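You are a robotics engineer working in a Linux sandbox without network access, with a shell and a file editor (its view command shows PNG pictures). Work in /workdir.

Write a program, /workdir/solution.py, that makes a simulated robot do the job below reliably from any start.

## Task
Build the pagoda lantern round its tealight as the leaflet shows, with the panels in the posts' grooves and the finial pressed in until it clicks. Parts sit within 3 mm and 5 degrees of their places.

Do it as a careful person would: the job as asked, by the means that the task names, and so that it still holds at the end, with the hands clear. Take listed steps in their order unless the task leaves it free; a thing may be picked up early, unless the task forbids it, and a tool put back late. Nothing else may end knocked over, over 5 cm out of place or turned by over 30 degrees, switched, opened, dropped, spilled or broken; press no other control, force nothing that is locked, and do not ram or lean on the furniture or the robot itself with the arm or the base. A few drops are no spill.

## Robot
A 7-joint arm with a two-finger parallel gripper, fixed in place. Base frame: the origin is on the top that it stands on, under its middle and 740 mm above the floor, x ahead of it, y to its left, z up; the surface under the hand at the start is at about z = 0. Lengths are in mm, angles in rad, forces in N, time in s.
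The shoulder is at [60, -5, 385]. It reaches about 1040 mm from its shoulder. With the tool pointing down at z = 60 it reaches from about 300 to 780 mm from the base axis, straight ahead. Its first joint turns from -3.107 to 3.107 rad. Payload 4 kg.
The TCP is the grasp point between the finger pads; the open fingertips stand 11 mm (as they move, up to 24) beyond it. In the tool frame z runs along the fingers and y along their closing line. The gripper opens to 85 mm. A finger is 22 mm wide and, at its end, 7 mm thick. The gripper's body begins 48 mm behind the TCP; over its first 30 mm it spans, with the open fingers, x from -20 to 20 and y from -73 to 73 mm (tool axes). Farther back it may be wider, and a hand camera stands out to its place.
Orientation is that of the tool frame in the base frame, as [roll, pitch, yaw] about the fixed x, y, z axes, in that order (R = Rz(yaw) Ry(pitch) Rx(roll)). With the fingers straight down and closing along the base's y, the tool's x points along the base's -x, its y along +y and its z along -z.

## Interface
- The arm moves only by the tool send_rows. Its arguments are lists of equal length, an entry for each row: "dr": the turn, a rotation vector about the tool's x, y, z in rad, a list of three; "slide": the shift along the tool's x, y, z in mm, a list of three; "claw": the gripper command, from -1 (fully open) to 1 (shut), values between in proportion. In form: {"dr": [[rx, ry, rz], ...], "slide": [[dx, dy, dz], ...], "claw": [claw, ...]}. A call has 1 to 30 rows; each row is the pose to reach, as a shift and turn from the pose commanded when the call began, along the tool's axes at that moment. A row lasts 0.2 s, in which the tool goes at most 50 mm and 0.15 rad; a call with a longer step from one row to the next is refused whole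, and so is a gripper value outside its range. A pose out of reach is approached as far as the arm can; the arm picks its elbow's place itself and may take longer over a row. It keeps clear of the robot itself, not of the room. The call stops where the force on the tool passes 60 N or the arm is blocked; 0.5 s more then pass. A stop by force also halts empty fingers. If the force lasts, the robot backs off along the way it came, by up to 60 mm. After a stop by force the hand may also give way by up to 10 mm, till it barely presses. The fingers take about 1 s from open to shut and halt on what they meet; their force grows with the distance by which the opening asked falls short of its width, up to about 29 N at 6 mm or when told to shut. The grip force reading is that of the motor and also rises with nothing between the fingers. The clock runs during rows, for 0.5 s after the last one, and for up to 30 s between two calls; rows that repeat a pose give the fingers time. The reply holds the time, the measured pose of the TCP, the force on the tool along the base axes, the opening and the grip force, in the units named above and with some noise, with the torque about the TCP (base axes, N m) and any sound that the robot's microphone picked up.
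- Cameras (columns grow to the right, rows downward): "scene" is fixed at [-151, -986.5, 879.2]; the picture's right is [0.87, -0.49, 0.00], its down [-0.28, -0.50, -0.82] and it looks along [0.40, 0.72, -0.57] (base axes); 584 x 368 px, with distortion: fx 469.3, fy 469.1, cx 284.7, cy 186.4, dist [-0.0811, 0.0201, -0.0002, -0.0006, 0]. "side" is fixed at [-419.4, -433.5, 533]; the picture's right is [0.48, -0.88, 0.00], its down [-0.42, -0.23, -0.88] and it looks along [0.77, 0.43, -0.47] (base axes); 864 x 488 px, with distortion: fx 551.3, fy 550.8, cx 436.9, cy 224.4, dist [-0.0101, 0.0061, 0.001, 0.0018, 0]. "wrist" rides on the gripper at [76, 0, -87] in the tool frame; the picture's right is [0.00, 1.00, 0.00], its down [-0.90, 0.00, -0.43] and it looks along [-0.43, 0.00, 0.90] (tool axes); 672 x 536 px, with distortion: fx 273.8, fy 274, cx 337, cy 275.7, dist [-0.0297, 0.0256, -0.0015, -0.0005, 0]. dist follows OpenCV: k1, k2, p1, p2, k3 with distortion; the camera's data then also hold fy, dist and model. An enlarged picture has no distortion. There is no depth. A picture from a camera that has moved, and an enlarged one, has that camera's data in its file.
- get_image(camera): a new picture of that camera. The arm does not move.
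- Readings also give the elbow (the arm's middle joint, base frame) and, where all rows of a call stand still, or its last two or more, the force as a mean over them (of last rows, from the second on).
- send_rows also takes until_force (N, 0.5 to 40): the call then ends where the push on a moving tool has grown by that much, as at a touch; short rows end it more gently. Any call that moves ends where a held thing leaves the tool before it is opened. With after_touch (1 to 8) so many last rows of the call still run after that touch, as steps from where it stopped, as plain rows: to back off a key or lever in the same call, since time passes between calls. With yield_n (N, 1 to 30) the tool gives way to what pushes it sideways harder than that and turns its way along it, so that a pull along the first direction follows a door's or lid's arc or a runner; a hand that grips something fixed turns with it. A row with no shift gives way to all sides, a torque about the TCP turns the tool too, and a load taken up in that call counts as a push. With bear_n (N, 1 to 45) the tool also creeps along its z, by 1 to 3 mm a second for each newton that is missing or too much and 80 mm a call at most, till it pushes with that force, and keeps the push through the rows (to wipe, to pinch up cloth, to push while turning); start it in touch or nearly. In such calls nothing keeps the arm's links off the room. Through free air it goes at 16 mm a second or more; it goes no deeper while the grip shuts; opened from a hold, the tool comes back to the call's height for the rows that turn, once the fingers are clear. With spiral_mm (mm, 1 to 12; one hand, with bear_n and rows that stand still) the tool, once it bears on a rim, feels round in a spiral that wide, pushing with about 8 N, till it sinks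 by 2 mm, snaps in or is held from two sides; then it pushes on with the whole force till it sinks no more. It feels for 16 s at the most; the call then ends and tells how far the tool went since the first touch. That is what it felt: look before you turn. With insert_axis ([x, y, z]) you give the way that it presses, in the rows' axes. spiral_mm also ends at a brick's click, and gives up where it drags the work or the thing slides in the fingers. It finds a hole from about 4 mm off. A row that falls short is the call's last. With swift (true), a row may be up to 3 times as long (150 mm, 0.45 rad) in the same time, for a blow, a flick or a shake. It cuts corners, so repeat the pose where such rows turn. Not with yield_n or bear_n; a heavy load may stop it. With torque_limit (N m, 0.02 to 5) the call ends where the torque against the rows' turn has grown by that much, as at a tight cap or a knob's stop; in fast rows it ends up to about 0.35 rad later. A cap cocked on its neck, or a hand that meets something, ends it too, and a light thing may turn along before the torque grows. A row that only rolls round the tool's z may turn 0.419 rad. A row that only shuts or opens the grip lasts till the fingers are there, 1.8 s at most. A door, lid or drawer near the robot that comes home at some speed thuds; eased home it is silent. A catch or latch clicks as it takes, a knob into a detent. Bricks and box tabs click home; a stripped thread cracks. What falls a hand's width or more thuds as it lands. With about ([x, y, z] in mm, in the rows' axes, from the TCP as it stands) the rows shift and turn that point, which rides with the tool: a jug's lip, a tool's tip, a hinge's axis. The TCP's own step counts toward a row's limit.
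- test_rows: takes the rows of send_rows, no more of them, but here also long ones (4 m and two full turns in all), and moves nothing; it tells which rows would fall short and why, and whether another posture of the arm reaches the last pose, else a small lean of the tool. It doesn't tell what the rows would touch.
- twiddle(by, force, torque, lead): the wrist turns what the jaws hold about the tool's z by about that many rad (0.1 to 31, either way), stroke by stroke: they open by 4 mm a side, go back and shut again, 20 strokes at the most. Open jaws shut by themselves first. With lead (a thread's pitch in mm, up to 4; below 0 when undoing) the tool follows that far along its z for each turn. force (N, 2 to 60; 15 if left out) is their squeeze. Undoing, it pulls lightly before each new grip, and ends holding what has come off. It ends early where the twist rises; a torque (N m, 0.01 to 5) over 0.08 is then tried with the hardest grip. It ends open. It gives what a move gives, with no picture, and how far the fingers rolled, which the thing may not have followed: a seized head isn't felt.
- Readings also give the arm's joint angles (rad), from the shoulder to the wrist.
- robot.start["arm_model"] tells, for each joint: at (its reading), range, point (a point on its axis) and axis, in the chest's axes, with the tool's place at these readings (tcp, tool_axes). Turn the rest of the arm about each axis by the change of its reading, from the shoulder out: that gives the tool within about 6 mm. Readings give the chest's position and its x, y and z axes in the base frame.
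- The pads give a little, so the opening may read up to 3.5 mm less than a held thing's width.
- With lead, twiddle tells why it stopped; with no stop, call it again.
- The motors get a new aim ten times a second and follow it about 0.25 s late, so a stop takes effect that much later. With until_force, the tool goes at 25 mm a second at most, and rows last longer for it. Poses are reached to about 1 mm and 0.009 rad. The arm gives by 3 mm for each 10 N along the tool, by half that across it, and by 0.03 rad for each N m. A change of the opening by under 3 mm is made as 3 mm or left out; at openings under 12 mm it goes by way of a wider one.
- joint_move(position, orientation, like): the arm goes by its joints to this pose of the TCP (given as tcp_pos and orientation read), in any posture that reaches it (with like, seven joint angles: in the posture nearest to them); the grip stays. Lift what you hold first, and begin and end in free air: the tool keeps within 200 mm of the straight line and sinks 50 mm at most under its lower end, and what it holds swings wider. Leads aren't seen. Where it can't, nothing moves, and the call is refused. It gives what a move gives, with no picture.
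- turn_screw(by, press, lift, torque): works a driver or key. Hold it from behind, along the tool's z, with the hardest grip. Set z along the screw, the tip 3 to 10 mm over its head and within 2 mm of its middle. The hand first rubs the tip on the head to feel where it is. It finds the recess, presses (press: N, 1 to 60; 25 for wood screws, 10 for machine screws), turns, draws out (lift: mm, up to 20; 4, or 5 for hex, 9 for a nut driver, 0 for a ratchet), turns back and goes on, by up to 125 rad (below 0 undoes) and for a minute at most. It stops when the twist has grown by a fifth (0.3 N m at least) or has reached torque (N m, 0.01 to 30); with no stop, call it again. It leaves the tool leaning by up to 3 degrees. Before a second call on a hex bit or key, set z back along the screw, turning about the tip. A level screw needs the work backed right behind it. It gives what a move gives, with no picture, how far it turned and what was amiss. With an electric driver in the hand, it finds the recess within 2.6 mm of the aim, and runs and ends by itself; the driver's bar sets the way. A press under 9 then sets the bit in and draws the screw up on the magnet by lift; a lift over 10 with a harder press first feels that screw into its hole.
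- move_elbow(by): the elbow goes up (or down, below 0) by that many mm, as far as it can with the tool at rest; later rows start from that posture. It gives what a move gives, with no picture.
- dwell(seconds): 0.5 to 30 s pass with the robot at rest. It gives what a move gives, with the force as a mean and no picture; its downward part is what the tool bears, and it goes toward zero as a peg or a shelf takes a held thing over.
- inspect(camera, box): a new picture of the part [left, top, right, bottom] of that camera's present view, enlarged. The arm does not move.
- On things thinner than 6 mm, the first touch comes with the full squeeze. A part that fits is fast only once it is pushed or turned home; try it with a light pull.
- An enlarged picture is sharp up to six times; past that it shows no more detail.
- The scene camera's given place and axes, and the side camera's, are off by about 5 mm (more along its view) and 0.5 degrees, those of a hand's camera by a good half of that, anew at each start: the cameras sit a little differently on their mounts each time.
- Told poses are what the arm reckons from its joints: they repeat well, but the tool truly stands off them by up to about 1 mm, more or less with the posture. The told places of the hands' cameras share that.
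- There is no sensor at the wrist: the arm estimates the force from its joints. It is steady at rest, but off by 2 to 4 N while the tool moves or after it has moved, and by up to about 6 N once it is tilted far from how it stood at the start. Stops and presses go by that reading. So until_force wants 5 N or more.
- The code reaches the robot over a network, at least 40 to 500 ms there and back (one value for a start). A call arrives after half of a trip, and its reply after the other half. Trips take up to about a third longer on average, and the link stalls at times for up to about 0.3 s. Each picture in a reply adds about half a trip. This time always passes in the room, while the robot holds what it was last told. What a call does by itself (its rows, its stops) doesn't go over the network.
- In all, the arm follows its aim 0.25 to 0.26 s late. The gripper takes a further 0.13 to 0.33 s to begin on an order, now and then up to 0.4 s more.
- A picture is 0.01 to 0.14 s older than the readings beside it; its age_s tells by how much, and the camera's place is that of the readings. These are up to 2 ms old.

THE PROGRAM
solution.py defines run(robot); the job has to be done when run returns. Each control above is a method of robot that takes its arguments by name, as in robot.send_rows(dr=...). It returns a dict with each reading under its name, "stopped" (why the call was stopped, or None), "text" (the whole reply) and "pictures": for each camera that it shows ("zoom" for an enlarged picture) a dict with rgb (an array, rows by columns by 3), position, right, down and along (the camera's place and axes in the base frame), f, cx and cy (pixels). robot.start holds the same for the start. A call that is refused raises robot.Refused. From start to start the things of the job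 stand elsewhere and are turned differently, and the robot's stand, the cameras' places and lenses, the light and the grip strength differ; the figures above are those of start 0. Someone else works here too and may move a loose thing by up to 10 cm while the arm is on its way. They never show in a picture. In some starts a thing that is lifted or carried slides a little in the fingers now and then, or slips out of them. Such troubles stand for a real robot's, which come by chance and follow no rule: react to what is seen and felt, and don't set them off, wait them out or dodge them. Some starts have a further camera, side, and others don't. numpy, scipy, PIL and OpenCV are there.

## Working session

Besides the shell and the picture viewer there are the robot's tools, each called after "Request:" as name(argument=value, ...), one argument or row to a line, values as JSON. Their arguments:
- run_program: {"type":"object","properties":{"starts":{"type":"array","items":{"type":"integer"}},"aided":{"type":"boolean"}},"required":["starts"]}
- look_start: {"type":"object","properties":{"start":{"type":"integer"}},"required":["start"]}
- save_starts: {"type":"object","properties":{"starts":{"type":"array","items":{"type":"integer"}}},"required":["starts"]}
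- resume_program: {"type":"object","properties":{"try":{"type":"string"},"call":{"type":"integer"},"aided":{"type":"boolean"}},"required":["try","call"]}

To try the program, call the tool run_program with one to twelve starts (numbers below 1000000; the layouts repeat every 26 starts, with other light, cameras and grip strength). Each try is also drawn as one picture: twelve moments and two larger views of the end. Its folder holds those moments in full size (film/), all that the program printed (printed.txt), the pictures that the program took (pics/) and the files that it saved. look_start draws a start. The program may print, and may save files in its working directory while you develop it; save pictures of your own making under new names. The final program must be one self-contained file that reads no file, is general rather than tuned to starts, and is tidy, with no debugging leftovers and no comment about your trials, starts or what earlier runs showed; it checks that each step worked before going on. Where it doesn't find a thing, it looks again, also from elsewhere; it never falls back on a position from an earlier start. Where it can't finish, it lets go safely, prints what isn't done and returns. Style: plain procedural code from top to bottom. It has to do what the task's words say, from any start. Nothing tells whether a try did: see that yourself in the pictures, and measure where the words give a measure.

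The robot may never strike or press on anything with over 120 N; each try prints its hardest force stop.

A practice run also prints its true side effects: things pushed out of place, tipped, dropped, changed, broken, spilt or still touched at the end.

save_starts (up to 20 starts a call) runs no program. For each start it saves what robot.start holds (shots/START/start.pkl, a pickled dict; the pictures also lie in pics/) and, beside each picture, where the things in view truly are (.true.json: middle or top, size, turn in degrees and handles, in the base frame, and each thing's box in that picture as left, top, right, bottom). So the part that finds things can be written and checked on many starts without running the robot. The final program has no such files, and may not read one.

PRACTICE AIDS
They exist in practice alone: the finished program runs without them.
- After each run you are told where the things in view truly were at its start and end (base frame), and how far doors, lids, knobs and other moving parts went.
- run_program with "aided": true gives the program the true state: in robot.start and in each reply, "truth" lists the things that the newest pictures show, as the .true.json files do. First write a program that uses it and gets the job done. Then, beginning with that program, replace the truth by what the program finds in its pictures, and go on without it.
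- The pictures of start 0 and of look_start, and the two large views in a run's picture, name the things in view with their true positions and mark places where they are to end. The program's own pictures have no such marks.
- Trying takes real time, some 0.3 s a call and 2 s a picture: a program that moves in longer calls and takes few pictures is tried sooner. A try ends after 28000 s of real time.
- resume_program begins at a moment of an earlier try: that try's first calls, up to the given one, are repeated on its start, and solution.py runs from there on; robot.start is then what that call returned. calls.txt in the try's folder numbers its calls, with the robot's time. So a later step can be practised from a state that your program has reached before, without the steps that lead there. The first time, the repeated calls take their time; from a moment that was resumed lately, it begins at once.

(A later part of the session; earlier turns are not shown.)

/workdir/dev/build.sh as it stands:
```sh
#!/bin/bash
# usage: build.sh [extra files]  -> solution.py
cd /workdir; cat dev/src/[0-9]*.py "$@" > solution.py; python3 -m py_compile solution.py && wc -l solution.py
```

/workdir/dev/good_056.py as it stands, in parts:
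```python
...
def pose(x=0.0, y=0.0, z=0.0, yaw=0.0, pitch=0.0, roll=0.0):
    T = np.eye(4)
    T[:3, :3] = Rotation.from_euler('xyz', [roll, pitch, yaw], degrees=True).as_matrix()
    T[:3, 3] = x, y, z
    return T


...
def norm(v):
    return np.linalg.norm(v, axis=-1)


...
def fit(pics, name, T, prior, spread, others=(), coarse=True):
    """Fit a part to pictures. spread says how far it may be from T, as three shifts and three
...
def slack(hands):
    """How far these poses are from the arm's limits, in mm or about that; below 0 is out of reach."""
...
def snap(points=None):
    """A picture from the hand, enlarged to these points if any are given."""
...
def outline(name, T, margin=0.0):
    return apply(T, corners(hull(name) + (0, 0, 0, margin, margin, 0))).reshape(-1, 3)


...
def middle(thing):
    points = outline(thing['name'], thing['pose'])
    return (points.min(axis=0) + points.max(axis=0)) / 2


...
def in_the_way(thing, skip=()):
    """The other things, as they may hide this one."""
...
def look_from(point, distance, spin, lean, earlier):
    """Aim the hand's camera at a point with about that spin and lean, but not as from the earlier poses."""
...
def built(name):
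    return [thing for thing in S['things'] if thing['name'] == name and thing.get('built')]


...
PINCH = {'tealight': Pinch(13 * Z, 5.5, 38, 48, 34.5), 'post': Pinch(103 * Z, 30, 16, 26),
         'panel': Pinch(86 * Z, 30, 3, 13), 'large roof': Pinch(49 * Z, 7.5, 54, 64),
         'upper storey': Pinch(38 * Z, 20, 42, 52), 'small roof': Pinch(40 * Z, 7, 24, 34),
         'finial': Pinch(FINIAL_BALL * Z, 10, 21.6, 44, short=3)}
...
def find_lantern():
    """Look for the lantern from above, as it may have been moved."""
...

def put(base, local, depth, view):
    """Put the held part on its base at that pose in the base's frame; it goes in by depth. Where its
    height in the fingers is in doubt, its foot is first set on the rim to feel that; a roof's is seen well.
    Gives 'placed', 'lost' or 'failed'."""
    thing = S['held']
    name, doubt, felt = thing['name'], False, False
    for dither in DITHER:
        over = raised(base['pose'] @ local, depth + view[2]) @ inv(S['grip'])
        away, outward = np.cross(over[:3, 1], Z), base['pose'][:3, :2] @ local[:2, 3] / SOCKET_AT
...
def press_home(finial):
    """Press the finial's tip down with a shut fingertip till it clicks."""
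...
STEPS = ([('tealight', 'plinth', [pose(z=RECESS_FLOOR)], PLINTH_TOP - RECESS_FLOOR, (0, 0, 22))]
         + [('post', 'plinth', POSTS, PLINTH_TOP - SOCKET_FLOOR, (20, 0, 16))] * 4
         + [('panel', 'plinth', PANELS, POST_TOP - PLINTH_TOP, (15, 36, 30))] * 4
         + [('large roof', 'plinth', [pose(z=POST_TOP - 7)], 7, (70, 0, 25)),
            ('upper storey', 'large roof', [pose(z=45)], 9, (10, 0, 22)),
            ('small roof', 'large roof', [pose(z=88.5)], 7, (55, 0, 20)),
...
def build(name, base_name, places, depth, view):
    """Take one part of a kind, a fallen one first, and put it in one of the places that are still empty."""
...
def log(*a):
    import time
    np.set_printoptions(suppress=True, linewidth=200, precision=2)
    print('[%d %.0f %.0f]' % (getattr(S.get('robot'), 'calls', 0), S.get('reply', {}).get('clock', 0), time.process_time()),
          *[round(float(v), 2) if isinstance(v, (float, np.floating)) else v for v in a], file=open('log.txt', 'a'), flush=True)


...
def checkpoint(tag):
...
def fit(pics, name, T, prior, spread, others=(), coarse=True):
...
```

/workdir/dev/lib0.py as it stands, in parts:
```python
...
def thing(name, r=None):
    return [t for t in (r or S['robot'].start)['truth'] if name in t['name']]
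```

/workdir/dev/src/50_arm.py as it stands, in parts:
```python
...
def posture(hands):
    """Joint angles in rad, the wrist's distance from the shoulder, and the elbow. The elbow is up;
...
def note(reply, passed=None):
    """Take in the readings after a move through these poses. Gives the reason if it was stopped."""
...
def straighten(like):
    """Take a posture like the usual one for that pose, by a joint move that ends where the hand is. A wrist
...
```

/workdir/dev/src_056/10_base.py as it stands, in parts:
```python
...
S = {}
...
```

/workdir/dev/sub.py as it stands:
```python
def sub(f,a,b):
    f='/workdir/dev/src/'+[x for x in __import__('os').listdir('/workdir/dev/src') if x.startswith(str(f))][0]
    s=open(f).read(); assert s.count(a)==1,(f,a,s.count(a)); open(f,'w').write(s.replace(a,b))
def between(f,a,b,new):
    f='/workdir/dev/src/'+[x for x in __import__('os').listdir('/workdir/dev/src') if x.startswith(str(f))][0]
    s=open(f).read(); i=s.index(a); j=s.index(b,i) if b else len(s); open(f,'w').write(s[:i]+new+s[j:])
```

```bash
cd /workdir; python3 - <<'P'
exec(open('dev/sub.py').read())
between('50',"def straighten(like):","def turn_left",'''def straighten(like):
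    """Take a posture like the usual one for that pose, by a joint move that ends where the hand is.
    False if that would wind the wrist up or is refused."""
    q = posture(like[None])[0][0]
    if abs(q[4]) > 2.3 or abs(q[4] + q[6]) > np.pi:
        return False
    try:
        note(S['robot'].joint_move(position=S['reply']['tcp_pos'], like=q.tolist(),
                                   orientation=Rotation.from_matrix(S['hand'][:3, :3]).as_euler('xyz').tolist()))
    except S['robot'].Refused:
        return False
    return True


''')
P
cat dev/src/30_vision.py | sed -n '150,304p'
```

```text
    return seen


# ---------------------------------------------------------------- fitting a shape to pictures

def ball_outlines(balls, origin):
    """Points, outward normals and directions of the outline of a chain of balls on the z axis."""
    rows = []
    for z, radius in balls:
        view = origin - z * Z
        distance = norm(view)
        view = view / distance
        a = np.cross(view, X if abs(view[0]) < 0.9 else Y)
        a /= norm(a)
        angle = np.linspace(0, 2 * np.pi, int(8 + 5 * radius), endpoint=False)[:, None]
        out = np.cos(angle) * a + np.sin(angle) * np.cross(view, a)
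        rows.append(np.hstack([z * Z + radius * (out + view * radius / distance), out, np.cross(view, out)]))
    return np.vstack(rows).reshape(-1, 3, 3).transpose(1, 0, 2)


def contour(pic, model, T, others=()):
    """The model's edges as the picture should show them: the points in the part's frame, their
    pixels, their normals in the picture (outward), and whether the colour changes across them."""
    origin = apply(inv(T), eye(pic)[:3, 3])
    rows = model['edges']
    point, way, face_a, face_b, rounding, kind = *rows[:, :12].reshape(-1, 4, 3).transpose(1, 0, 2), *rows[:, 12:].T
    view = origin - point
    view /= norm(view)[:, None]
    facing_a, facing_b = (face_a * view).sum(axis=1), (face_b * view).sum(axis=1)
    bounding = (facing_a > 0) != (facing_b > 0)
    across = np.cross(way, view)
    across /= norm(across)[:, None] + 1e-9
    between = face_a + face_b
    out = np.where(((kind == RIM) & ~bounding)[:, None], face_b - face_a, between)
    across *= np.where((across * out).sum(axis=1) < 0, -1, 1)[:, None]
    bulge = np.where(bounding[:, None], across, between / norm(between)[:, None])
    point = point + rounding[:, None] * (bulge - between)
    coloured = (kind == RIM) | ((kind != PLAIN) & bounding)
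    keep = (bounding | ((facing_a > 0) & (kind != SMOOTH))) & (np.abs((way * view).sum(axis=1)) < 0.99)
    point, way, across, coloured = point[keep], way[keep], across[keep], coloured[keep]
    if 'balls' in model:
        more, out, along = ball_outlines(model['balls'], origin)
        point, way, across = np.vstack([point, more]), np.vstack([way, along]), np.vstack([across, out])
        coloured = np.r_[coloured, np.ones(len(more), bool)]
        ray = (point - origin) / norm(point - origin)[:, None]
        miss = norm(np.cross(model['balls'][:, :1] * Z - origin, ray[:, None]))
        keep = (miss > model['balls'][:, 1] - 0.1).all(axis=1)
        point, way, across, coloured = point[keep], way[keep], across[keep], coloured[keep]
    keep = ~hidden(origin, point + 0.15 * across, np.eye(4), model['solids'], -0.1)
    keep &= in_sight(pic, apply(T, point), others)
    point, way, across, coloured = point[keep], way[keep], across[keep], coloured[keep]
    uv = project(pic, apply(T, point))
    along = project(pic, apply(T, point + 0.1 * way)) - uv
    normal = along[:, ::-1] * (1, -1) / (norm(along)[:, None] + 1e-12)
    normal *= np.where(((project(pic, apply(T, point + 0.1 * across)) - uv) * normal).sum(axis=1) < 0, -1, 1)[:, None]
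    return point, uv, normal, coloured


def pixel_motion(pic, T, points):
    """How the points' pixels move with a small shift and turn of the frame T that they are given in."""
    C = inv(eye(pic)) @ T
    local = apply(C, points)
    moves = np.concatenate([np.tile(np.eye(3), (len(points), 1, 1)), np.cross(np.eye(3), points[:, None])], axis=1)
    moves = moves @ C[:3, :3].T
    depth = local[:, None, 2:]
    return (pic['f'] * (moves[..., :2] - local[:, None, :2] * moves[..., 2:] / depth) / depth).transpose(0, 2, 1)


def edge_offsets(pic, uv, normal, reach):
    """How far along each normal the nearest clear edge lies, in pixels, and how strong it is."""
    steps = np.arange(-np.ceil(reach) - 3, np.ceil(reach) + 3.1, 0.5)
    profile = 0
    for side in (-1.2, 0, 1.2):
        at = (uv[:, None] + steps[:, None] * normal[:, None] + side * normal[:, None, ::-1] * (1, -1)).astype(np.float32)
        profile = profile + cv2.remap(pic['rgb'], at[..., 0], at[..., 1], cv2.INTER_LINEAR, borderMode=cv2.BORDER_REPLICATE) / 3
    slope = norm(ndimage.gaussian_filter1d(profile, 1.4, axis=1, order=1, mode='nearest')) * 2
    peak = (slope[:, 1:-1] >= slope[:, :-2]) & (slope[:, 1:-1] > slope[:, 2:]) & (np.abs(steps[1:-1]) <= reach)
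    merit = np.where(peak, slope[:, 1:-1] * np.exp(-(steps[1:-1] / reach) ** 2), 0)
    best, row = merit.argmax(axis=1) + 1, np.arange(len(uv))
    before, at, after = slope[row, best - 1], slope[row, best], slope[row, best + 1]
    offset = steps[best] + 0.25 * np.clip((after - before) / (2 * at - before - after + 1e-6), -1, 1)
    shade = np.clip(130 / (profile.mean(axis=(1, 2)) + 10), 1, 1.8)
    return offset, np.where(merit.max(axis=1) > 0, at * shade, 0)


def edge_energy(pic, blur):
    key = ('energy', blur)
    if key not in pic:
        smooth = cv2.GaussianBlur(pic['rgb'], (0, 0), 0.8)
        gx, gy = cv2.Sobel(smooth, -1, 1, 0, scale=1 / 8), cv2.Sobel(smooth, -1, 0, 1, scale=1 / 8)
        xx, xy, yy = (gx * gx).sum(axis=2), (gx * gy).sum(axis=2), (gy * gy).sum(axis=2)
        field = np.dstack([xx - yy, 2 * xy]) / (xx + yy + 60)[..., None]
        pic[key] = cv2.GaussianBlur(field, (0, 0), blur) * np.float32(np.hypot(blur, 1.5) / 1.5)
    return pic[key]


def search(pics, model, frame, local, spread, others):
    """The frame near this one at which the edges and colour borders of the part that stands at
    local in it agree best with the pictures."""
    rng = np.random.default_rng(0)
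    centre, width = np.zeros(6), spread.copy()
    for _ in range(4):
        tries = centre + rng.uniform(-2, 2, (2500, 6)) * width
        tries[0] = centre
        merit, samples = np.zeros(len(tries)), 0
        now = frame @ twist(centre)
        for pic in pics:
            point, uv, normal, coloured = contour(pic, model, now @ local, others)
            some = rng.permutation(len(point))[:160]
            if len(some) < 6:
                continue
            point, uv, normal, coloured = point[some], uv[some], normal[some], coloured[some]
            motion = pixel_motion(pic, now, apply(local, point))
            blur = float(np.clip(np.round(0.3 * np.median(norm(np.einsum('nij,ni->nj', motion, normal) * width))), 1, 6))
            at = (uv + np.tensordot(tries - centre, motion, (1, 2))).astype(np.float32)
            double = np.c_[normal[:, 0] ** 2 - normal[:, 1] ** 2, 2 * normal[:, 0] * normal[:, 1]]
            merit += np.minimum((lookup(edge_energy(pic, blur), at) * double).sum(axis=2), 1).sum(axis=1)
            paint = cv2.GaussianBlur(colour(pic, model['colour']), (0, 0), 0.6 * blur)
            out = normal[coloured] * (1 + blur)
            merit += 1.5 * np.maximum(lookup(paint, at[:, coloured] - out) - lookup(paint, at[:, coloured] + out), 0).sum(axis=1)
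            samples += len(some)
        centre = tries[np.argmax(merit / max(samples, 1) - 0.008 * ((tries / spread) ** 2).sum(axis=1))]
        width = width * 0.42
    return frame @ twist(centre)


def fit(pics, name, T, prior, spread, others=(), coarse=True):
    """Fit a part to pictures. spread says how far it may be from T, as three shifts and three
    turns of the frame prior. Gives its pose, the share of its edges that were found, and the
    information matrix of that frame."""
    model, local = MODELS[name], inv(prior) @ T
    spread = np.r_[spread[:3], np.radians(spread[3:])]
    frame = search(pics, model, prior, local, spread, others) if coarse else prior
    share, information = 0.0, np.diag(spread ** -2)
    for reach in (4, 3, 2.5, 2, 2):
        rows, offsets, strengths = [], [], []
        for pic in pics:
            point, uv, normal, _ = contour(pic, model, frame @ local, others)
            if len(point):
                offset, strength = edge_offsets(pic, uv, normal, reach)
                rows.append(np.einsum('nij,ni->nj', pixel_motion(pic, frame, apply(local, point)), normal))
                offsets.append(offset)
                strengths.append(strength)
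        if sum(map(len, rows)) < 12:
            return T, 0.0, information
        rows, offsets, strengths = np.vstack(rows), np.concatenate(offsets), np.concatenate(strengths)
        trust, away, change = step_up(strengths, 3, 16), untwist(inv(prior) @ frame), np.zeros(6)
        for scale in (reach, 0.5 * reach, 0.35 * reach):
            weight = trust / (1 + ((offsets - rows @ change) / scale) ** 2) ** 2
            information = rows.T @ (rows * weight[:, None]) + np.diag(spread ** -2)
            change = np.linalg.solve(information, rows.T @ (weight * offsets) - away / spread ** 2)
        frame = frame @ twist(change)
        close = np.abs(offsets - rows @ change) < np.maximum(1.0, 0.25 * norm(rows[:, :3]))
        share = float(np.mean(close & (strengths > 5)))
    return frame @ local, share, information
```

```bash
cd /workdir; python3 - <<'P'
exec(open('dev/sub.py').read())
sub('70','''def put(base, local, depth, view):''','''def strayed():
    """Look from several sides at the built parts that nothing covers. Gives those that are not in their places."""
    parts = sorted((thing for thing in S['things'] if thing.get('built')), key=lambda thing: thing['pose'][2, 3])[1:]
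    parts, earlier = parts[-1:] if built('large roof') else parts, []
    if parts and find_lantern():
        centre = np.r_[built('plinth')[0]['pose'][:2, 3], middle(parts[-1])[2]]
        for spin, lean in ((0, -25), (100, 0), (-100, 0), (0, 5)):
            if parts and look_from(centre, 260, spin, lean, earlier):
                earlier.append(S['hand'])
                parts = [part for part in parts if share_seen(part) < 0.6]
    return parts if len(earlier) > 1 else []


def put(base, local, depth, view):''')
sub('70','''def strayed():''','''def share_seen(thing):
    """The share of a thing's edges that a new picture shows where they are expected."""
    name, T = thing['name'], thing['pose']
    return fit([snap(outline(name, T, 8))], name, T, T @ pose(*PINCH[name].point / 2), (0.8, 0.8, 1, 0.8, 0.8, 1), in_the_way(thing))[1]


def strayed():''')
P
cat > /tmp/exp.py <<'P'


def probe(done):
    plinth = built('plinth')[0]
    parts = sorted((thing for thing in S['things'] if thing.get('built')), key=lambda thing: thing['pose'][2, 3])[1:]
    parts = parts[-1:] if built('large roof') else parts
    name, base_name, places, _, _ = STEPS[done]
    base = built(base_name)[0]
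    fakes = [dict(name=name, pose=base['pose'] @ local) for local in places if all(norm((base['pose'] @ local - other['pose'])[:3, 3]) > 15 for other in built(name))]
    ok = find_lantern()
    centre = np.r_[plinth['pose'][:2, 3], middle(parts[-1])[2]]
    earlier = []
    for spin, lean in ((0, -25), (100, 0), (-100, 0), (0, 5)):
        if look_from(centre, 260, spin, lean, earlier):
            earlier.append(S['hand'])
            log('PROBE', done, ok, spin, lean, ' '.join('%s:%.2f' % (p['name'].replace(' ', '_'), share_seen(p)) for p in parts), '|',
                ' '.join('%s:%.2f' % (p['name'].replace(' ', '_'), share_seen(p)) for p in fakes))


def finish(steps):
    for done, step in enumerate(steps):
        checkpoint(len([t for t in S['things'] if t.get('built')]))
        if done in (3, 7, 8, 10, 11, 12):
            probe(done)
        if not build(*step):
            return 'not in place: ' + ', '.join(left[0] for left in steps[done:])
    return None if press_home(built('finial')[0]) else 'the finial was not heard to click'
P
dev/build.sh /tmp/exp.py
```

```text
2254 solution.py
```

Request:
run_program(
  starts=[168,161,219,188,200,205,171,172,157,158,160,163],
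)

```text
start 168: the program ran to its end; ended at 1168 s after 595 calls; force stops 0; side effects: none; picture: runs/057_start168/film.png
truly, at the start (base frame, mm): lantern plinth middle [416.0, 178.0, 12.0], turned -15.0 degrees; battery tealight middle [542.0, -58.0, 17.0], turned -145.0 degrees; grooved post middle [345.0, 551.0, 66.0], turned -90.0 degrees; fretwork panel middle [185.0, 536.0, 57.0], turned -90.0 degrees; grooved post middle [345.0, 497.0, 66.0], turned -90.0 degrees; fretwork panel middle [185.0, 424.0, 57.0], turned -90.0 degrees; grooved post middle [345.0, 443.0, 66.0], turned -90.0 degrees; fretwork panel middle [265.0, 536.0, 57.0], turned -90.0 degrees; grooved post middle [345.0, 389.0, 66.0], turned -90.0 degrees; fretwork panel middle [265.0, 424.0, 57.0], turned -90.0 degrees; large roof middle [209.0, -107.0, 27.0], turned -98.0 degrees; upper storey middle [141.0, 154.0, 25.0], turned -84.0 degrees; small roof middle [136.0, -285.0, 23.0], turned 115.0 degrees; brass finial middle [423.0, -237.0, 10.0], turned -25.0 degrees; leaflet middle [532.0, 548.0, 133.0], turned -95.0 degrees
truly, at the end (base frame, mm): lantern plinth middle [416.0, 178.0, 12.0], turned -15.0 degrees; battery tealight middle [416.0, 178.0, 35.0], turned -115.0 degrees; grooved post middle [470.0, 210.0, 66.0], turned 164.0 degrees; fretwork panel middle [427.0, 221.0, 73.0], turned 165.0 degrees; grooved post middle [447.0, 124.0, 66.0], turned 165.0 degrees; fretwork panel middle [459.0, 167.0, 73.0], turned -105.0 degrees; grooved post middle [385.0, 232.0, 66.0], turned 165.0 degrees; fretwork panel middle [405.0, 136.0, 73.0], turned 165.0 degrees; grooved post middle [362.0, 147.0, 66.0], turned 75.0 degrees; fretwork panel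 middle [373.0, 190.0, 73.0], turned -105.0 degrees; large roof middle [416.0, 179.0, 144.0], turned -105.0 degrees; upper storey middle [416.0, 179.0, 187.0], turned -105.0 degrees; small roof middle [416.0, 178.0, 228.0], turned 165.0 degrees; brass finial middle [416.0, 178.0, 264.0], turned 166.0 degrees
The post has slid in the fingers.
The panel has slid in the fingers.
The panel has slid in the fingers.
The large roof has slid in the fingers.
The finial has slipped out of the fingers.
The lantern is built and the finial clicked.

start 161: the program ran to its end; ended at 1275 s after 598 calls; force stops 0; side effects: none; picture: runs/057_start161/film.png
truly, at the start (base frame, mm): lantern plinth middle [396.0, 25.0, 12.0], turned 116.0 degrees; battery tealight middle [180.0, 53.0, 17.0], turned -168.0 degrees; grooved post middle [570.0, -351.0, 66.0], turned 135.0 degrees; fretwork panel middle [672.0, -227.0, 57.0], turned 135.0 degrees; grooved post middle [532.0, -313.0, 66.0], turned 135.0 degrees; fretwork panel middle [593.0, -148.0, 57.0], turned 135.0 degrees; grooved post middle [494.0, -274.0, 66.0], turned 135.0 degrees; fretwork panel middle [616.0, -284.0, 57.0], turned 135.0 degrees; grooved post middle [455.0, -236.0, 66.0], turned 135.0 degrees; fretwork panel middle [537.0, -204.0, 57.0], turned 135.0 degrees; large roof middle [231.0, 231.0, 27.0], turned 127.0 degrees; small roof middle [23.0, 331.0, 23.0], turned -25.0 degrees; brass finial middle [280.0, 102.0, 10.0], turned 128.0 degrees; leaflet middle [423.0, -499.0, 133.0], turned 132.0 degrees
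truly, at the end (base frame, mm): lantern plinth middle [396.0, 25.0, 12.0], turned 116.0 degrees; battery tealight middle [396.0, 25.0, 35.0], turned 173.0 degrees; grooved post middle [417.0, 83.0, 66.0], turned -154.0 degrees; fretwork panel middle [436.0, 44.0, 73.0], turned 116.0 degrees; grooved post middle [455.0, 4.0, 66.0], turned -154.0 degrees; fretwork panel middle [378.0, 64.0, 73.0], turned -154.0 degrees; grooved post middle [376.0, -34.0, 66.0], turned -154.0 degrees; fretwork panel middle [416.0, -15.0, 73.0], turned -154.0 degrees; grooved post middle [338.0, 45.0, 66.0], turned -154.0 degrees; fretwork panel middle [357.0, 6.0, 73.0], turned 116.0 degrees; large roof middle [397.0, 26.0, 144.0], turned -154.0 degrees; upper storey middle [397.0, 26.0, 187.0], turned -155.0 degrees; small roof middle [396.0, 26.0, 228.0], turned -64.0 degrees; brass finial middle [396.0, 26.0, 264.0], turned -79.0 degrees
The lantern is built and the finial clicked.

start 219: the program ran to its end; ended at 1553 s after 843 calls; force stops 0; side effects: none; picture: runs/057_start219/film.png
truly, at the start (base frame, mm): lantern plinth middle [39.0, 294.0, 12.0], turned 49.0 degrees; battery tealight middle [258.0, 230.0, 17.0], turned 2.0 degrees; grooved post middle [245.0, 601.0, 66.0], turned -90.0 degrees; fretwork panel middle [85.0, 586.0, 57.0], turned -90.0 degrees; grooved post middle [245.0, 547.0, 66.0], turned -90.0 degrees; fretwork panel middle [85.0, 474.0, 57.0], turned -90.0 degrees; grooved post middle [245.0, 493.0, 66.0], turned -90.0 degrees; fretwork panel middle [165.0, 586.0, 57.0], turned -90.0 degrees; grooved post middle [245.0, 439.0, 66.0], turned -90.0 degrees; fretwork panel middle [165.0, 474.0, 57.0], turned -90.0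 degrees; large roof middle [408.0, 87.0, 27.0], turned -93.0 degrees; upper storey middle [159.0, 107.0, 25.0], turned -177.0 degrees; small roof middle [65.0, -270.0, 23.0], turned -112.0 degrees; brass finial middle [243.0, 186.0, 10.0], turned 142.0 degrees
truly, at the end (base frame, mm): lantern plinth middle [34.0, 330.0, 12.0], turned 51.0 degrees; battery tealight middle [34.0, 330.0, 35.0], turned 53.0 degrees; grooved post middle [27.0, 392.0, 66.0], turned -38.0 degrees; fretwork panel middle [6.0, 296.0, 73.0], turned -39.0 degrees; grooved post middle [40.0, 268.0, 66.0], turned -39.0 degrees; fretwork panel middle [62.0, 364.0, 73.0], turned -39.0 degrees; grooved post middle [96.0, 337.0, 66.0], turned -39.0 degrees; fretwork panel middle [69.0, 303.0, 73.0], turned -129.0 degrees; grooved post middle [-28.0, 324.0, 66.0], turned -129.0 degrees; fretwork panel middle [0.0, 358.0, 73.0], turned -129.0 degrees; large roof middle [33.0, 330.0, 144.0], turned -39.0 degrees; upper storey middle [33.0, 330.0, 187.0], turned -129.0 degrees; small roof middle [33.0, 329.0, 228.0], turned 51.0 degrees; brass finial middle [33.0, 329.0, 264.0], turned 21.0 degrees; leaflet middle [490.0, 423.0, 133.0], turned -92.0 degrees
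The lantern is built and the finial clicked.

start 188: the program ran to its end; ended at 1192 s after 567 calls; force stops 0; side effects: none; picture: runs/057_start188/film.png
truly, at the start (base frame, mm): lantern plinth middle [348.0, 103.0, 12.0], turned 5.0 degrees; battery tealight middle [394.0, -322.0, 17.0], turned -29.0 degrees; grooved post middle [704.0, 216.0, 66.0], turned -135.0 degrees; fretwork panel middle [581.0, 319.0, 57.0], turned -135.0 degrees; grooved post middle [666.0, 178.0, 66.0], turned -135.0 degrees; fretwork panel middle [501.0, 240.0, 57.0], turned -135.0 degrees; grooved post middle [628.0, 140.0, 66.0], turned -135.0 degrees; fretwork panel middle [637.0, 262.0, 57.0], turned -135.0 degrees; grooved post middle [590.0, 102.0, 66.0], turned -135.0 degrees; fretwork panel middle [558.0, 183.0, 57.0], turned -135.0 degrees; large roof middle [125.0, -218.0, 27.0], turned -127.0 degrees; upper storey middle [251.0, -50.0, 25.0], turned -121.0 degrees; small roof middle [29.0, -402.0, 23.0], turned 55.0 degrees; brass finial middle [243.0, -337.0, 10.0], turned 7.0 degrees
truly, at the end (base frame, mm): lantern plinth middle [348.0, 103.0, 12.0], turned 5.0 degrees; battery tealight middle [349.0, 104.0, 35.0], turned 43.0 degrees; grooved post middle [308.0, 55.0, 66.0], turned 96.0 degrees; fretwork panel middle [352.0, 59.0, 73.0], turned -175.0 degrees; grooved post middle [300.0, 143.0, 66.0], turned -175.0 degrees; fretwork panel middle [344.0, 148.0, 73.0], turned -175.0 degrees; grooved post middle [388.0, 152.0, 66.0], turned -175.0 degrees; fretwork panel middle [304.0, 100.0, 73.0], turned -85.0 degrees; grooved post middle [396.0, 64.0, 66.0], turned -175.0 degrees; fretwork panel middle [393.0, 108.0, 73.0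], turned -85.0 degrees; large roof middle [348.0, 104.0, 144.0], turned -84.0 degrees; upper storey middle [348.0, 104.0, 187.0], turned -84.0 degrees; small roof middle [349.0, 104.0, 228.0], turned 96.0 degrees; brass finial middle [349.0, 104.0, 264.0], turned -69.0 degrees
The lantern is built and the finial clicked.

start 200: the program ran to its end; ended at 1079 s after 515 calls; force stops 0; side effects: none; picture: runs/057_start200/film.png
truly, at the start (base frame, mm): lantern plinth middle [358.0, -9.0, 12.0], turned 88.0 degrees; battery tealight middle [416.0, -126.0, 17.0], turned -18.0 degrees; grooved post middle [345.0, 351.0, 66.0], turned -90.0 degrees; fretwork panel middle [185.0, 336.0, 57.0], turned -90.0 degrees; grooved post middle [345.0, 297.0, 66.0], turned -90.0 degrees; fretwork panel middle [185.0, 224.0, 57.0], turned -90.0 degrees; grooved post middle [345.0, 243.0, 66.0], turned -90.0 degrees; fretwork panel middle [265.0, 336.0, 57.0], turned -90.0 degrees; grooved post middle [345.0, 189.0, 66.0], turned -90.0 degrees; fretwork panel middle [265.0, 224.0, 57.0], turned -90.0 degrees; large roof middle [118.0, -244.0, 27.0], turned -93.0 degrees; upper storey middle [530.0, -296.0, 25.0], turned -82.0 degrees; small roof middle [259.0, -507.0, 23.0], turned 31.0 degrees; brass finial middle [273.0, -168.0, 10.0], turned -122.0 degrees
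truly, at the end (base frame, mm): lantern plinth middle [358.0, -9.0, 12.0], turned 88.0 degrees; battery tealight middle [358.0, -9.0, 35.0], turned 5.0 degrees; grooved post middle [401.0, -55.0, 66.0], turned 88.0 degrees; fretwork panel middle [357.0, -53.0, 73.0], turned 178.0 degrees; grooved post middle [313.0, -51.0, 66.0], turned 88.0 degrees; fretwork panel middle [337.0, -10.0, 125.0], turned 38.0 degrees; grooved post middle [316.0, 36.0, 66.0], turned 88.0 degrees; fretwork panel middle [361.0, 35.0, 73.0], turned 178.0 degrees; grooved post middle [404.0, 33.0, 66.0], turned -2.0 degrees; fretwork panel middle [402.0, -11.0, 73.0], turned -92.0 degrees; large roof middle [118.0, -244.0, 27.0], turned -93.0 degrees; upper storey middle [530.0, -296.0, 25.0], turned -82.0 degrees; small roof middle [259.0, -507.0, 23.0], turned 31.0 degrees; brass finial middle [273.0, -168.0, 10.0], turned -122.0 degrees
The post has slid in the fingers.
The panel has slid in the fingers.
Not done: not in place: panel, large roof, upper storey, small roof, finial

start 205: the program ran to its end; ended at 1446 s after 695 calls; force stops 0; side effects: none; picture: runs/057_start205/film.png
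truly, at the start (base frame, mm): lantern plinth middle [376.0, -138.0, 12.0], turned -147.0 degrees; battery tealight middle [226.0, -119.0, 17.0], turned -31.0 degrees; grooved post middle [570.0, -351.0, 66.0], turned 135.0 degrees; fretwork panel middle [672.0, -227.0, 57.0], turned 135.0 degrees; grooved post middle [532.0, -313.0, 66.0], turned 135.0 degrees; fretwork panel middle [593.0, -148.0, 57.0], turned 135.0 degrees; grooved post middle [494.0, -274.0, 66.0], turned 135.0 degrees; fretwork panel middle [616.0, -284.0, 57.0], turned 135.0 degrees; grooved post middle [455.0, -236.0, 66.0], turned 135.0 degrees; fretwork panel middle [537.0, -204.0, 57.0], turned 135.0 degrees; large roof middle [306.0, 148.0, 27.0], turned 145.0 degrees; upper storey middle [-4.0, 308.0, 25.0], turned 73.0 degrees; small roof middle [158.0, 376.0, 23.0], turned 105.0 degrees; brass finial middle [142.0, 64.0, 10.0], turned 81.0 degrees
truly, at the end (base frame, mm): lantern plinth middle [377.0, -138.0, 12.0], turned -147.0 degrees; battery tealight middle [376.0, -138.0, 35.0], turned 70.0 degrees; grooved post middle [438.0, -150.0, 66.0], turned 123.0 degrees; fretwork panel middle [401.0, -174.0, 73.0], turned -146.0 degrees; grooved post middle [315.0, -125.0, 66.0], turned 124.0 degrees; fretwork panel middle [339.0, -162.0, 73.0], turned 123.0 degrees; grooved post middle [389.0, -77.0, 66.0], turned 123.0 degrees; fretwork panel middle [414.0, -114.0, 73.0], turned 123.0 degrees; grooved post middle [364.0, -199.0, 66.0], turned -147.0 degrees; fretwork panel middle [352.0, -100.0, 73.0], turned -147.0 degrees; large roof middle [376.0, -138.0, 144.0], turned -57.0 degrees; upper storey middle [376.0, -138.0, 187.0], turned -57.0 degrees; small roof middle [376.0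, -138.0, 228.0], turned -57.0 degrees; brass finial middle [376.0, -138.0, 264.0], turned 65.0 degrees
The upper storey has slipped out of the fingers.
The lantern is built and the finial clicked.

start 171: the program ran to its end; ended at 1250 s after 573 calls; force stops 0; side effects: none; picture: runs/057_start171/film.png
truly, at the start (base frame, mm): lantern plinth middle [356.0, 182.0, 12.0], turned -46.0 degrees; battery tealight middle [137.0, 176.0, 17.0], turned -94.0 degrees; grooved post middle [345.0, 551.0, 66.0], turned -90.0 degrees; fretwork panel middle [185.0, 536.0, 57.0], turned -90.0 degrees; grooved post middle [345.0, 497.0, 66.0], turned -90.0 degrees; fretwork panel middle [185.0, 424.0, 57.0], turned -90.0 degrees; grooved post middle [345.0, 443.0, 66.0], turned -90.0 degrees; fretwork panel middle [265.0, 536.0, 57.0], turned -90.0 degrees; grooved post middle [345.0, 389.0, 66.0], turned -90.0 degrees; fretwork panel middle [265.0, 424.0, 57.0], turned -90.0 degrees; large roof middle [223.0, -125.0, 27.0], turned -89.0 degrees; upper storey middle [211.0, 18.0, 25.0], turned -43.0 degrees; small roof middle [159.0, -329.0, 23.0], turned -114.0 degrees; brass finial middle [334.0, -286.0, 10.0], turned 112.0 degrees; leaflet middle [614.0, 449.0, 133.0], turned -91.0 degrees
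truly, at the end (base frame, mm): lantern plinth middle [357.0, 182.0, 12.0], turned -46.0 degrees; battery tealight middle [357.0, 181.0, 35.0], turned 41.0 degrees; grooved post middle [357.0, 244.0, 66.0], turned -136.0 degrees; fretwork panel middle [325.0, 213.0, 73.0], turned -135.0 degrees; grooved post middle [419.0, 181.0, 66.0], turned -136.0 degrees; fretwork panel middle [389.0, 212.0, 73.0], turned 134.0 degrees; grooved post middle [356.0, 120.0, 66.0], turned -136.0 degrees; fretwork panel middle [387.0, 150.0, 73.0], turned -136.0 degrees; grooved post middle [294.0, 182.0, 66.0], turned -135.0 degrees; fretwork panel middle [326.0, 151.0, 73.0], turned 134.0 degrees; large roof middle [356.0, 181.0, 144.0], turned -46.0 degrees; upper storey middle [357.0, 181.0, 187.0], turned 44.0 degrees; small roof middle [357.0, 181.0, 228.0], turned 44.0 degrees; brass finial middle [357.0, 181.0, 264.0], turned 149.0 degrees
The post has slid in the fingers.
The lantern is built and the finial clicked.

start 172: the program ran to its end; ended at 1140 s after 598 calls; force stops 0; side effects: none; picture: runs/057_start172/film.png
truly, at the start (base frame, mm): lantern plinth middle [238.0, 196.0, 12.0], turned -155.0 degrees; battery tealight middle [290.0, -141.0, 17.0], turned 40.0 degrees; grooved post middle [669.0, 252.0, 66.0], turned -135.0 degrees; fretwork panel middle [545.0, 354.0, 57.0], turned -135.0 degrees; grooved post middle [631.0, 214.0, 66.0], turned -135.0 degrees; fretwork panel middle [466.0, 275.0, 57.0], turned -135.0 degrees; grooved post middle [593.0, 175.0, 66.0], turned -135.0 degrees; fretwork panel middle [602.0, 298.0, 57.0], turned -135.0 degrees; grooved post middle [554.0, 137.0, 66.0], turned -135.0 degrees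; fretwork panel middle [523.0, 218.0, 57.0], turned -135.0 degrees; large roof middle [443.0, 35.0, 27.0], turned 154.0 degrees; upper storey middle [148.0, -156.0, 25.0], turned -17.0 degrees; small roof middle [-2.0, -280.0, 23.0], turned -161.0 degrees; brass finial middle [265.0, -270.0, 10.0], turned -135.0 degrees
truly, at the end (base frame, mm): lantern plinth middle [238.0, 196.0, 12.0], turned -155.0 degrees; battery tealight middle [238.0, 195.0, 35.0], turned 109.0 degrees; grooved post middle [216.0, 137.0, 66.0], turned 115.0 degrees; fretwork panel middle [220.0, 236.0, 73.0], turned -155.0 degrees; grooved post middle [179.0, 218.0, 66.0], turned 115.0 degrees; fretwork panel middle [256.0, 156.0, 73.0], turned -156.0 degrees; grooved post middle [259.0, 254.0, 66.0], turned -156.0 degrees; fretwork panel middle [197.0, 178.0, 73.0], turned -65.0 degrees; grooved post middle [296.0, 173.0, 66.0], turned -156.0 degrees; fretwork panel middle [277.0, 214.0, 73.0], turned -66.0 degrees; large roof middle [238.0, 195.0, 144.0], turned -156.0 degrees; upper storey middle [238.0, 195.0, 187.0], turned 24.0 degrees; small roof middle [237.0, 194.0, 228.0], turned -66.0 degrees; brass finial middle [237.0, 194.0, 264.0], turned -5.0 degrees
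The panel has slid in the fingers.
The panel has slid in the fingers.
The lantern is built and the finial clicked.

start 157: the program ran to its end; ended at 1079 s after 584 calls; force stops 0; side effects: none; picture: runs/057_start157/film.png
truly, at the start (base frame, mm): lantern plinth middle [183.0, 225.0, 12.0], turned -3.0 degrees; battery tealight middle [311.0, -95.0, 17.0], turned 92.0 degrees; grooved post middle [295.0, 551.0, 66.0], turned -90.0 degrees; fretwork panel middle [135.0, 536.0, 57.0], turned -90.0 degrees; grooved post middle [295.0, 497.0, 66.0], turned -90.0 degrees; fretwork panel middle [135.0, 424.0, 57.0], turned -90.0 degrees; grooved post middle [295.0, 443.0, 66.0], turned -90.0 degrees; fretwork panel middle [215.0, 536.0, 57.0], turned -90.0 degrees; grooved post middle [295.0, 389.0, 66.0], turned -90.0 degrees; fretwork panel middle [215.0, 424.0, 57.0], turned -90.0 degrees; large roof middle [346.0, -306.0, 27.0], turned -178.0 degrees; upper storey middle [241.0, -97.0, 25.0], turned -57.0 degrees; small roof middle [73.0, -261.0, 23.0], turned -121.0 degrees; brass finial middle [251.0, 25.0, 10.0], turned -128.0 degrees; leaflet middle [498.0, 577.0, 133.0], turned -83.0 degrees
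truly, at the end (base frame, mm): lantern plinth middle [183.0, 225.0, 12.0], turned -3.0 degrees; battery tealight middle [182.0, 224.0, 35.0], turned 178.0 degrees; grooved post middle [229.0, 266.0, 66.0], turned -92.0 degrees; fretwork panel middle [227.0, 222.0, 73.0], turned -93.0 degrees; grooved post middle [224.0, 178.0, 66.0], turned -93.0 degrees; fretwork panel middle [138.0, 228.0, 73.0], turned -93.0 degrees; grooved post middle [136.0, 183.0, 66.0], turned 177.0 degrees; fretwork panel middle [185.0, 269.0, 73.0], turned 177.0 degrees; grooved post middle [141.0, 271.0, 66.0], turned -93.0 degrees; fretwork panel middle [181.0, 180.0, 73.0], turned 177.0 degrees; large roof middle [183.0, 225.0, 144.0], turned -93.0 degrees; upper storey middle [183.0, 225.0, 187.0], turned 87.0 degrees; small roof middle [182.0, 225.0, 228.0], turned 87.0 degrees; brass finial middle [182.0, 225.0, 264.0], turned -18.0 degrees
The panel has slid in the fingers.
The lantern is built and the finial clicked.

start 158: the program ran to its end; ended at 1330 s after 558 calls; force stops 0; side effects: none; picture: runs/057_start158/film.png
truly, at the start (base frame, mm): lantern plinth middle [348.0, 153.0, 12.0], turned -79.0 degrees; battery tealight middle [165.0, -152.0, 17.0], turned 157.0 degrees; grooved post middle [704.0, 287.0, 66.0], turned -135.0 degrees; fretwork panel middle [581.0, 390.0, 57.0], turned -135.0 degrees; grooved post middle [666.0, 249.0, 66.0], turned -135.0 degrees; fretwork panel middle [501.0, 310.0, 57.0], turned -135.0 degrees; grooved post middle [628.0, 211.0, 66.0], turned -135.0 degrees; fretwork panel middle [637.0, 333.0, 57.0], turned -135.0 degrees; grooved post middle [590.0, 173.0, 66.0], turned -135.0 degrees; fretwork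 panel middle [558.0, 254.0, 57.0], turned -135.0 degrees; large roof middle [426.0, -51.0, 27.0], turned 50.0 degrees; upper storey middle [208.0, -428.0, 25.0], turned -38.0 degrees; small roof middle [4.0, -290.0, 23.0], turned -13.0 degrees; brass finial middle [178.0, -368.0, 10.0], turned 174.0 degrees
truly, at the end (base frame, mm): lantern plinth middle [348.0, 153.0, 12.0], turned -79.0 degrees; grooved post middle [314.0, 102.0, 66.0], turned 101.0 degrees; fretwork panel middle [392.0, 162.0, 73.0], turned -79.0 degrees; grooved post middle [297.0, 188.0, 66.0], turned 101.0 degrees; fretwork panel middle [357.0, 110.0, 73.0], turned -169.0 degrees; grooved post middle [400.0, 118.0, 66.0], turned 101.0 degrees; fretwork panel middle [305.0, 145.0, 73.0], turned -79.0 degrees; grooved post middle [383.0, 205.0, 66.0], turned 101.0 degrees; fretwork panel middle [339.0, 196.0, 73.0], turned -170.0 degrees; large roof middle [349.0, 153.0, 144.0], turned 101.0 degrees; upper storey middle [349.0, 154.0, 187.0], turned 11.0 degrees; small roof middle [349.0, 154.0, 228.0], turned -169.0 degrees; brass finial middle [349.0, 154.0, 264.0], turned -94.0 degrees
The lantern is built and the finial clicked.

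start 160: the program ran to its end; ended at 1463 s after 636 calls; force stops 0; side effects: none; picture: runs/057_start160/film.png
truly, at the start (base frame, mm): lantern plinth middle [327.0, 166.0, 12.0], turned -65.0 degrees; battery tealight middle [521.0, 95.0, 17.0], turned -8.0 degrees; grooved post middle [345.0, 651.0, 66.0], turned -90.0 degrees; fretwork panel middle [185.0, 636.0, 57.0], turned -90.0 degrees; grooved post middle [345.0, 597.0, 66.0], turned -90.0 degrees; fretwork panel middle [185.0, 524.0, 57.0], turned -90.0 degrees; grooved post middle [345.0, 543.0, 66.0], turned -90.0 degrees; fretwork panel middle [265.0, 636.0, 57.0], turned -90.0 degrees; grooved post middle [345.0, 489.0, 66.0], turned -90.0 degrees; fretwork panel middle [265.0, 524.0, 57.0], turned -90.0 degrees; large roof middle [223.0, -38.0, 27.0], turned -97.0 degrees; upper storey middle [378.0, -273.0, 25.0], turned 156.0 degrees; small roof middle [172.0, -236.0, 23.0], turned -105.0 degrees; brass finial middle [410.0, -165.0, 10.0], turned -43.0 degrees; leaflet middle [486.0, 591.0, 133.0], turned -89.0 degrees
truly, at the end (base frame, mm): lantern plinth middle [327.0, 166.0, 12.0], turned -65.0 degrees; battery tealight middle [327.0, 166.0, 35.0], turned -6.0 degrees; grooved post middle [305.0, 108.0, 66.0], turned 115.0 degrees; fretwork panel middle [366.0, 185.0, 73.0], turned -65.0 degrees; grooved post middle [348.0, 225.0, 66.0], turned 115.0 degrees; fretwork panel middle [345.0, 127.0, 73.0], turned 25.0 degrees; grooved post middle [268.0, 188.0, 66.0], turned 115.0 degrees; fretwork panel middle [287.0, 148.0, 73.0], turned -65.0 degrees; grooved post middle [385.0, 144.0, 66.0], turned 115.0 degrees; fretwork panel middle [308.0, 206.0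, 73.0], turned -155.0 degrees; large roof middle [326.0, 166.0, 144.0], turned -65.0 degrees; upper storey middle [326.0, 167.0, 187.0], turned 115.0 degrees; small roof middle [325.0, 167.0, 228.0], turned 25.0 degrees; brass finial middle [325.0, 167.0, 264.0], turned -103.0 degrees
The panel has slid in the fingers.
The panel has slipped out of the fingers.
The panel has slid in the fingers.
The panel has slid in the fingers.
The small roof has slid in the fingers.
The lantern is built and the finial clicked.

start 163: the program ran to its end; ended at 1141 s after 609 calls; force stops 0; side effects: none; picture: runs/057_start163/film.png
truly, at the start (base frame, mm): lantern plinth middle [320.0, 136.0, 12.0], turned -164.0 degrees; battery tealight middle [537.0, -82.0, 17.0], turned 12.0 degrees; grooved post middle [345.0, 451.0, 66.0], turned -90.0 degrees; fretwork panel middle [185.0, 436.0, 57.0], turned -90.0 degrees; grooved post middle [345.0, 397.0, 66.0], turned -90.0 degrees; fretwork panel middle [185.0, 324.0, 57.0], turned -90.0 degrees; grooved post middle [345.0, 343.0, 66.0], turned -90.0 degrees; fretwork panel middle [265.0, 436.0, 57.0], turned -90.0 degrees; grooved post middle [345.0, 289.0, 66.0], turned -90.0 degrees; fretwork panel middle [265.0, 324.0, 57.0], turned -90.0 degrees; large roof middle [138.0, -227.0, 27.0], turned -53.0 degrees; upper storey middle [329.0, -170.0, 25.0], turned 64.0 degrees; small roof middle [414.0, -445.0, 23.0], turned -105.0 degrees; brass finial middle [432.0, -93.0, 10.0], turned 16.0 degrees; leaflet middle [551.0, 366.0, 133.0], turned -92.0 degrees
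truly, at the end (base frame, mm): lantern plinth middle [320.0, 136.0, 12.0], turned -164.0 degrees; battery tealight middle [321.0, 137.0, 35.0], turned -84.0 degrees; grooved post middle [265.0, 166.0, 66.0], turned -163.0 degrees; grooved post middle [375.0, 106.0, 66.0], turned 107.0 degrees; fretwork panel middle [308.0, 178.0, 73.0], turned -163.0 degrees; grooved post middle [291.0, 81.0, 66.0], turned -73.0 degrees; fretwork panel middle [277.0, 124.0, 73.0], turned -73.0 degrees; grooved post middle [350.0, 191.0, 66.0], turned -74.0 degrees; fretwork panel middle [333.0, 94.0, 73.0], turned -164.0 degrees; large roof middle [321.0, 135.0, 144.0], turned 107.0 degrees; upper storey middle [321.0, 135.0, 187.0], turned -164.0 degrees; small roof middle [321.0, 135.0, 228.0], turned -74.0 degrees; brass finial middle [321.0, 135.0, 264.0], turned 92.0 degrees; leaflet middle [551.0, 366.0, 133.0], turned -92.0 degrees
The post has slipped out of the fingers.
The panel has slid in the fingers.
The upper storey has slid in the fingers.
The lantern is built and the finial clicked.
```

```bash
cd /workdir; sed 's/  */ /g' runs/057_start200/log.txt | grep -v -E "PROBE|plan " | awk '/placed panel/{n++} n>=3' | cut -c1-170 | grep -v -E "fallen|examine" | head -50; echo; grep -E "placed panel|LOST|FOUND" runs/057_start163/log.txt | sed 's/  */ /g' | cut -c1-150 | head
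```

```text
[356 771 61] placed panel [-0.31 0.47 0.68 -0.02 -0.08 -0. ] 0.87 true None
[360 777 63] lantern [358.57 -9.16 -0.47 0.22 -0.03 -2.27] 0.65
[410 840 70] take panel [185. 222.27 6.46 0.15 0.09 89.96] moved [-0.66 0.2 0.37] 0.93 true None
[414 850 70] gap 2.8 38.5 [ 0.29 -0.16 0.59]
[421 865 71] held panel [ -0.08 -0.1 -12.62] [-0.95 0.03 0.33] 0.71 [0.46 0.62 0.71 0.6 0.76]
[421 865 71] base plinth [358.44 -9.51 -0.27 0.18 -0.07 -2.23] [-0.12 -0.36 0.2 ] 0.92
[421 865 71] post top [-43.82 44.7 124.25] 0.9
[421 865 71] post top [-43.45 -43.2 123.58] 0.83
[421 865 71] post top [ 44.91 -43.62 123.73] 0.88
[421 865 71] post top [ 44.7 44.94 123.55] 0.94
[423 872 71] lined up [-0.3 1.01] [ 0.01 0.2 -0.21]
[424 873 71] lowered [ -1.44 0.05 103.89] [0.12 0.23 0.15] True [-0.7, -0.9, 3.2]
[424 873 71] MISSED panel 103.89 feeling
[427 879 73] held panel [1.26 0.12 0.14] [-0.11 -3.18 0.3 ] 0.69 [0.54 0.54 0.69 0.64 0.86 0.69 0.69]
[427 879 73] base plinth [358.49 -9.05 -0.45 0.15 -0.09 -2.26] [ 0.04 0.46 -0.19] 0.94
[427 879 73] post top [-43.93 44.2 124.24] 0.9
[427 879 73] post top [-43.58 -43.24 123.6 ] 0.75
[427 879 73] post top [ 44.86 -43.65 123.73] 0.83
[427 879 74] post top [ 44.57 44.7 123.56] 0.98
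[429 886 74] lined up [-0.24 -0.2 ] [-0.17 -0.25 0.11]
[430 888 74] lowered [ -1.38 0.86 102.11] [-0.12 0.22 0.37] True [0.6, 0.9, -0.1]
[430 888 74] MISSED panel 102.11 
[433 894 75] held panel [-2.98 0.1 -0.45] [ 0.13 2.4 -0.14] 0.76 [0.84 0.85 0.64 0.61 0.91 0.76 0.76]
[433 894 75] base plinth [358.76 -9.49 -0.54 0.14 -0.1 -2.31] [ 0.28 -0.42 -0.08] 0.87
[433 894 75] post top [-43.99 44.31 124.24] 0.92
[433 894 76] post top [-43.58 -43.35 123.61] 0.8
[433 894 76] post top [ 44.8 -43.68 123.72] 0.92
[433 894 76] post top [ 44.52 44.76 123.57] 0.98
[435 901 76] lined up [-0.45 0.49] [0.11 0.21 0.01]
[436 904 76] lowered [-0.83 0.42 98.36] [ 0.03 -0.07 0.33] True [-0.6, 1.0, -2.1]
[436 904 76] MISSED panel 98.36 
[439 909 77] held panel [2.89 0.16 0.46] [0.13 0.66 0.18] 0.67 [0.57 0.65 0.57 0.43 0.86 0.67 0.69]
[439 909 77] base plinth [358.79 -9.41 -0.37 0.12 -0.12 -2.31] [0.03 0.08 0.17] 0.96
[439 909 77] post top [-43.87 44.43 124.24] 0.94
[439 909 77] post top [-43.53 -43.3 123.62] 0.73
[439 909 78] post top [ 44.96 -43.68 123.72] 0.85
[439 909 78] post top [ 44.67 44.82 123.58] 1.0
[441 916 78] lined up [-0.07 0.63] [ 0.21 -0.05 -0.37]
[442 920 78] lowered [-2.28 0.22 96.36] [-0.15 0.08 0.61] True [0.1, 0.3, 0.6]
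[443 921 78] lowered [-2.36 2.09 95.6 ] [ 0.33 0.55 -0.08] True [0.2, 0.6, 1.1]
[446 926 78] placed panel [ 0.15 0.09 -0.21 -0.39 0.14 0.44] 0.46 true None
[449 935 79] placed panel [ 2.82 1.75 -0.5 3.8 -10.23 4.43] 0.72 true None
[454 947 79] take panel [315.84 -9.1 23.24 3.75 -10.1 -88.15] moved [-1.43 -0.39 0.49] 0.52 true None
[454 947 80] TURNED [315.69 -17.05 22.89 4.09 -9.54 -58.43] 0.49
[456 951 80] TAKE FAILED stopped in row 4: the force on the tool changed by as much as was asked; the commanded pose now lies on the row's line, as far along as the tool 
[463 967 80] take panel [318.12 -9.63 23.61 4.48 -10.4 -89.15] moved [0.66 2.28 0.11] 0.6 true None
[463 967 81] TURNED [ 308.75 -6.84 23.03 4.49 -9.56 -118.11] 0.47
[465 972 81] TAKE FAILED stopped in row 5: the force on the tool changed by as much as was asked; the commanded pose now lies on the row's line, as far along as the tool 
[474 990 81] take panel [317.98 -9.08 23.79 4.52 -10.5 -88.42] moved [-0.51 -0.11 0.28] 0.64 true None
[474 990 82] TURNED [318.03 -5.97 23.84 4.62 -10.6 -88.44] 0.59

[129 259 33] LOST post [344.5 341.9 263.5 179.73 -0.17 90.16] true None
[162 314 67] FOUND post [345.24 344.98 21.12 3.73 24.37 -89.9 ] 24.64 0.81 [341.51 321.09 73.84] true None
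[288 588 85] placed panel [-0.08 0.07 0.16 -0.08 -0.02 0.21] 0.89 true None
[311 642 89] placed panel [ 0.05 0.18 -0.25 0.03 -0.04 0.15] 0.92 true None
[381 733 100] placed panel [ 0.1 -0.49 0.78 -0.04 -0.54 -1.09] 0.86 true None
[452 820 110] placed panel [ 0.15 0.08 -0.35 -0.02 -0.02 0.17] 0.98 true None
```

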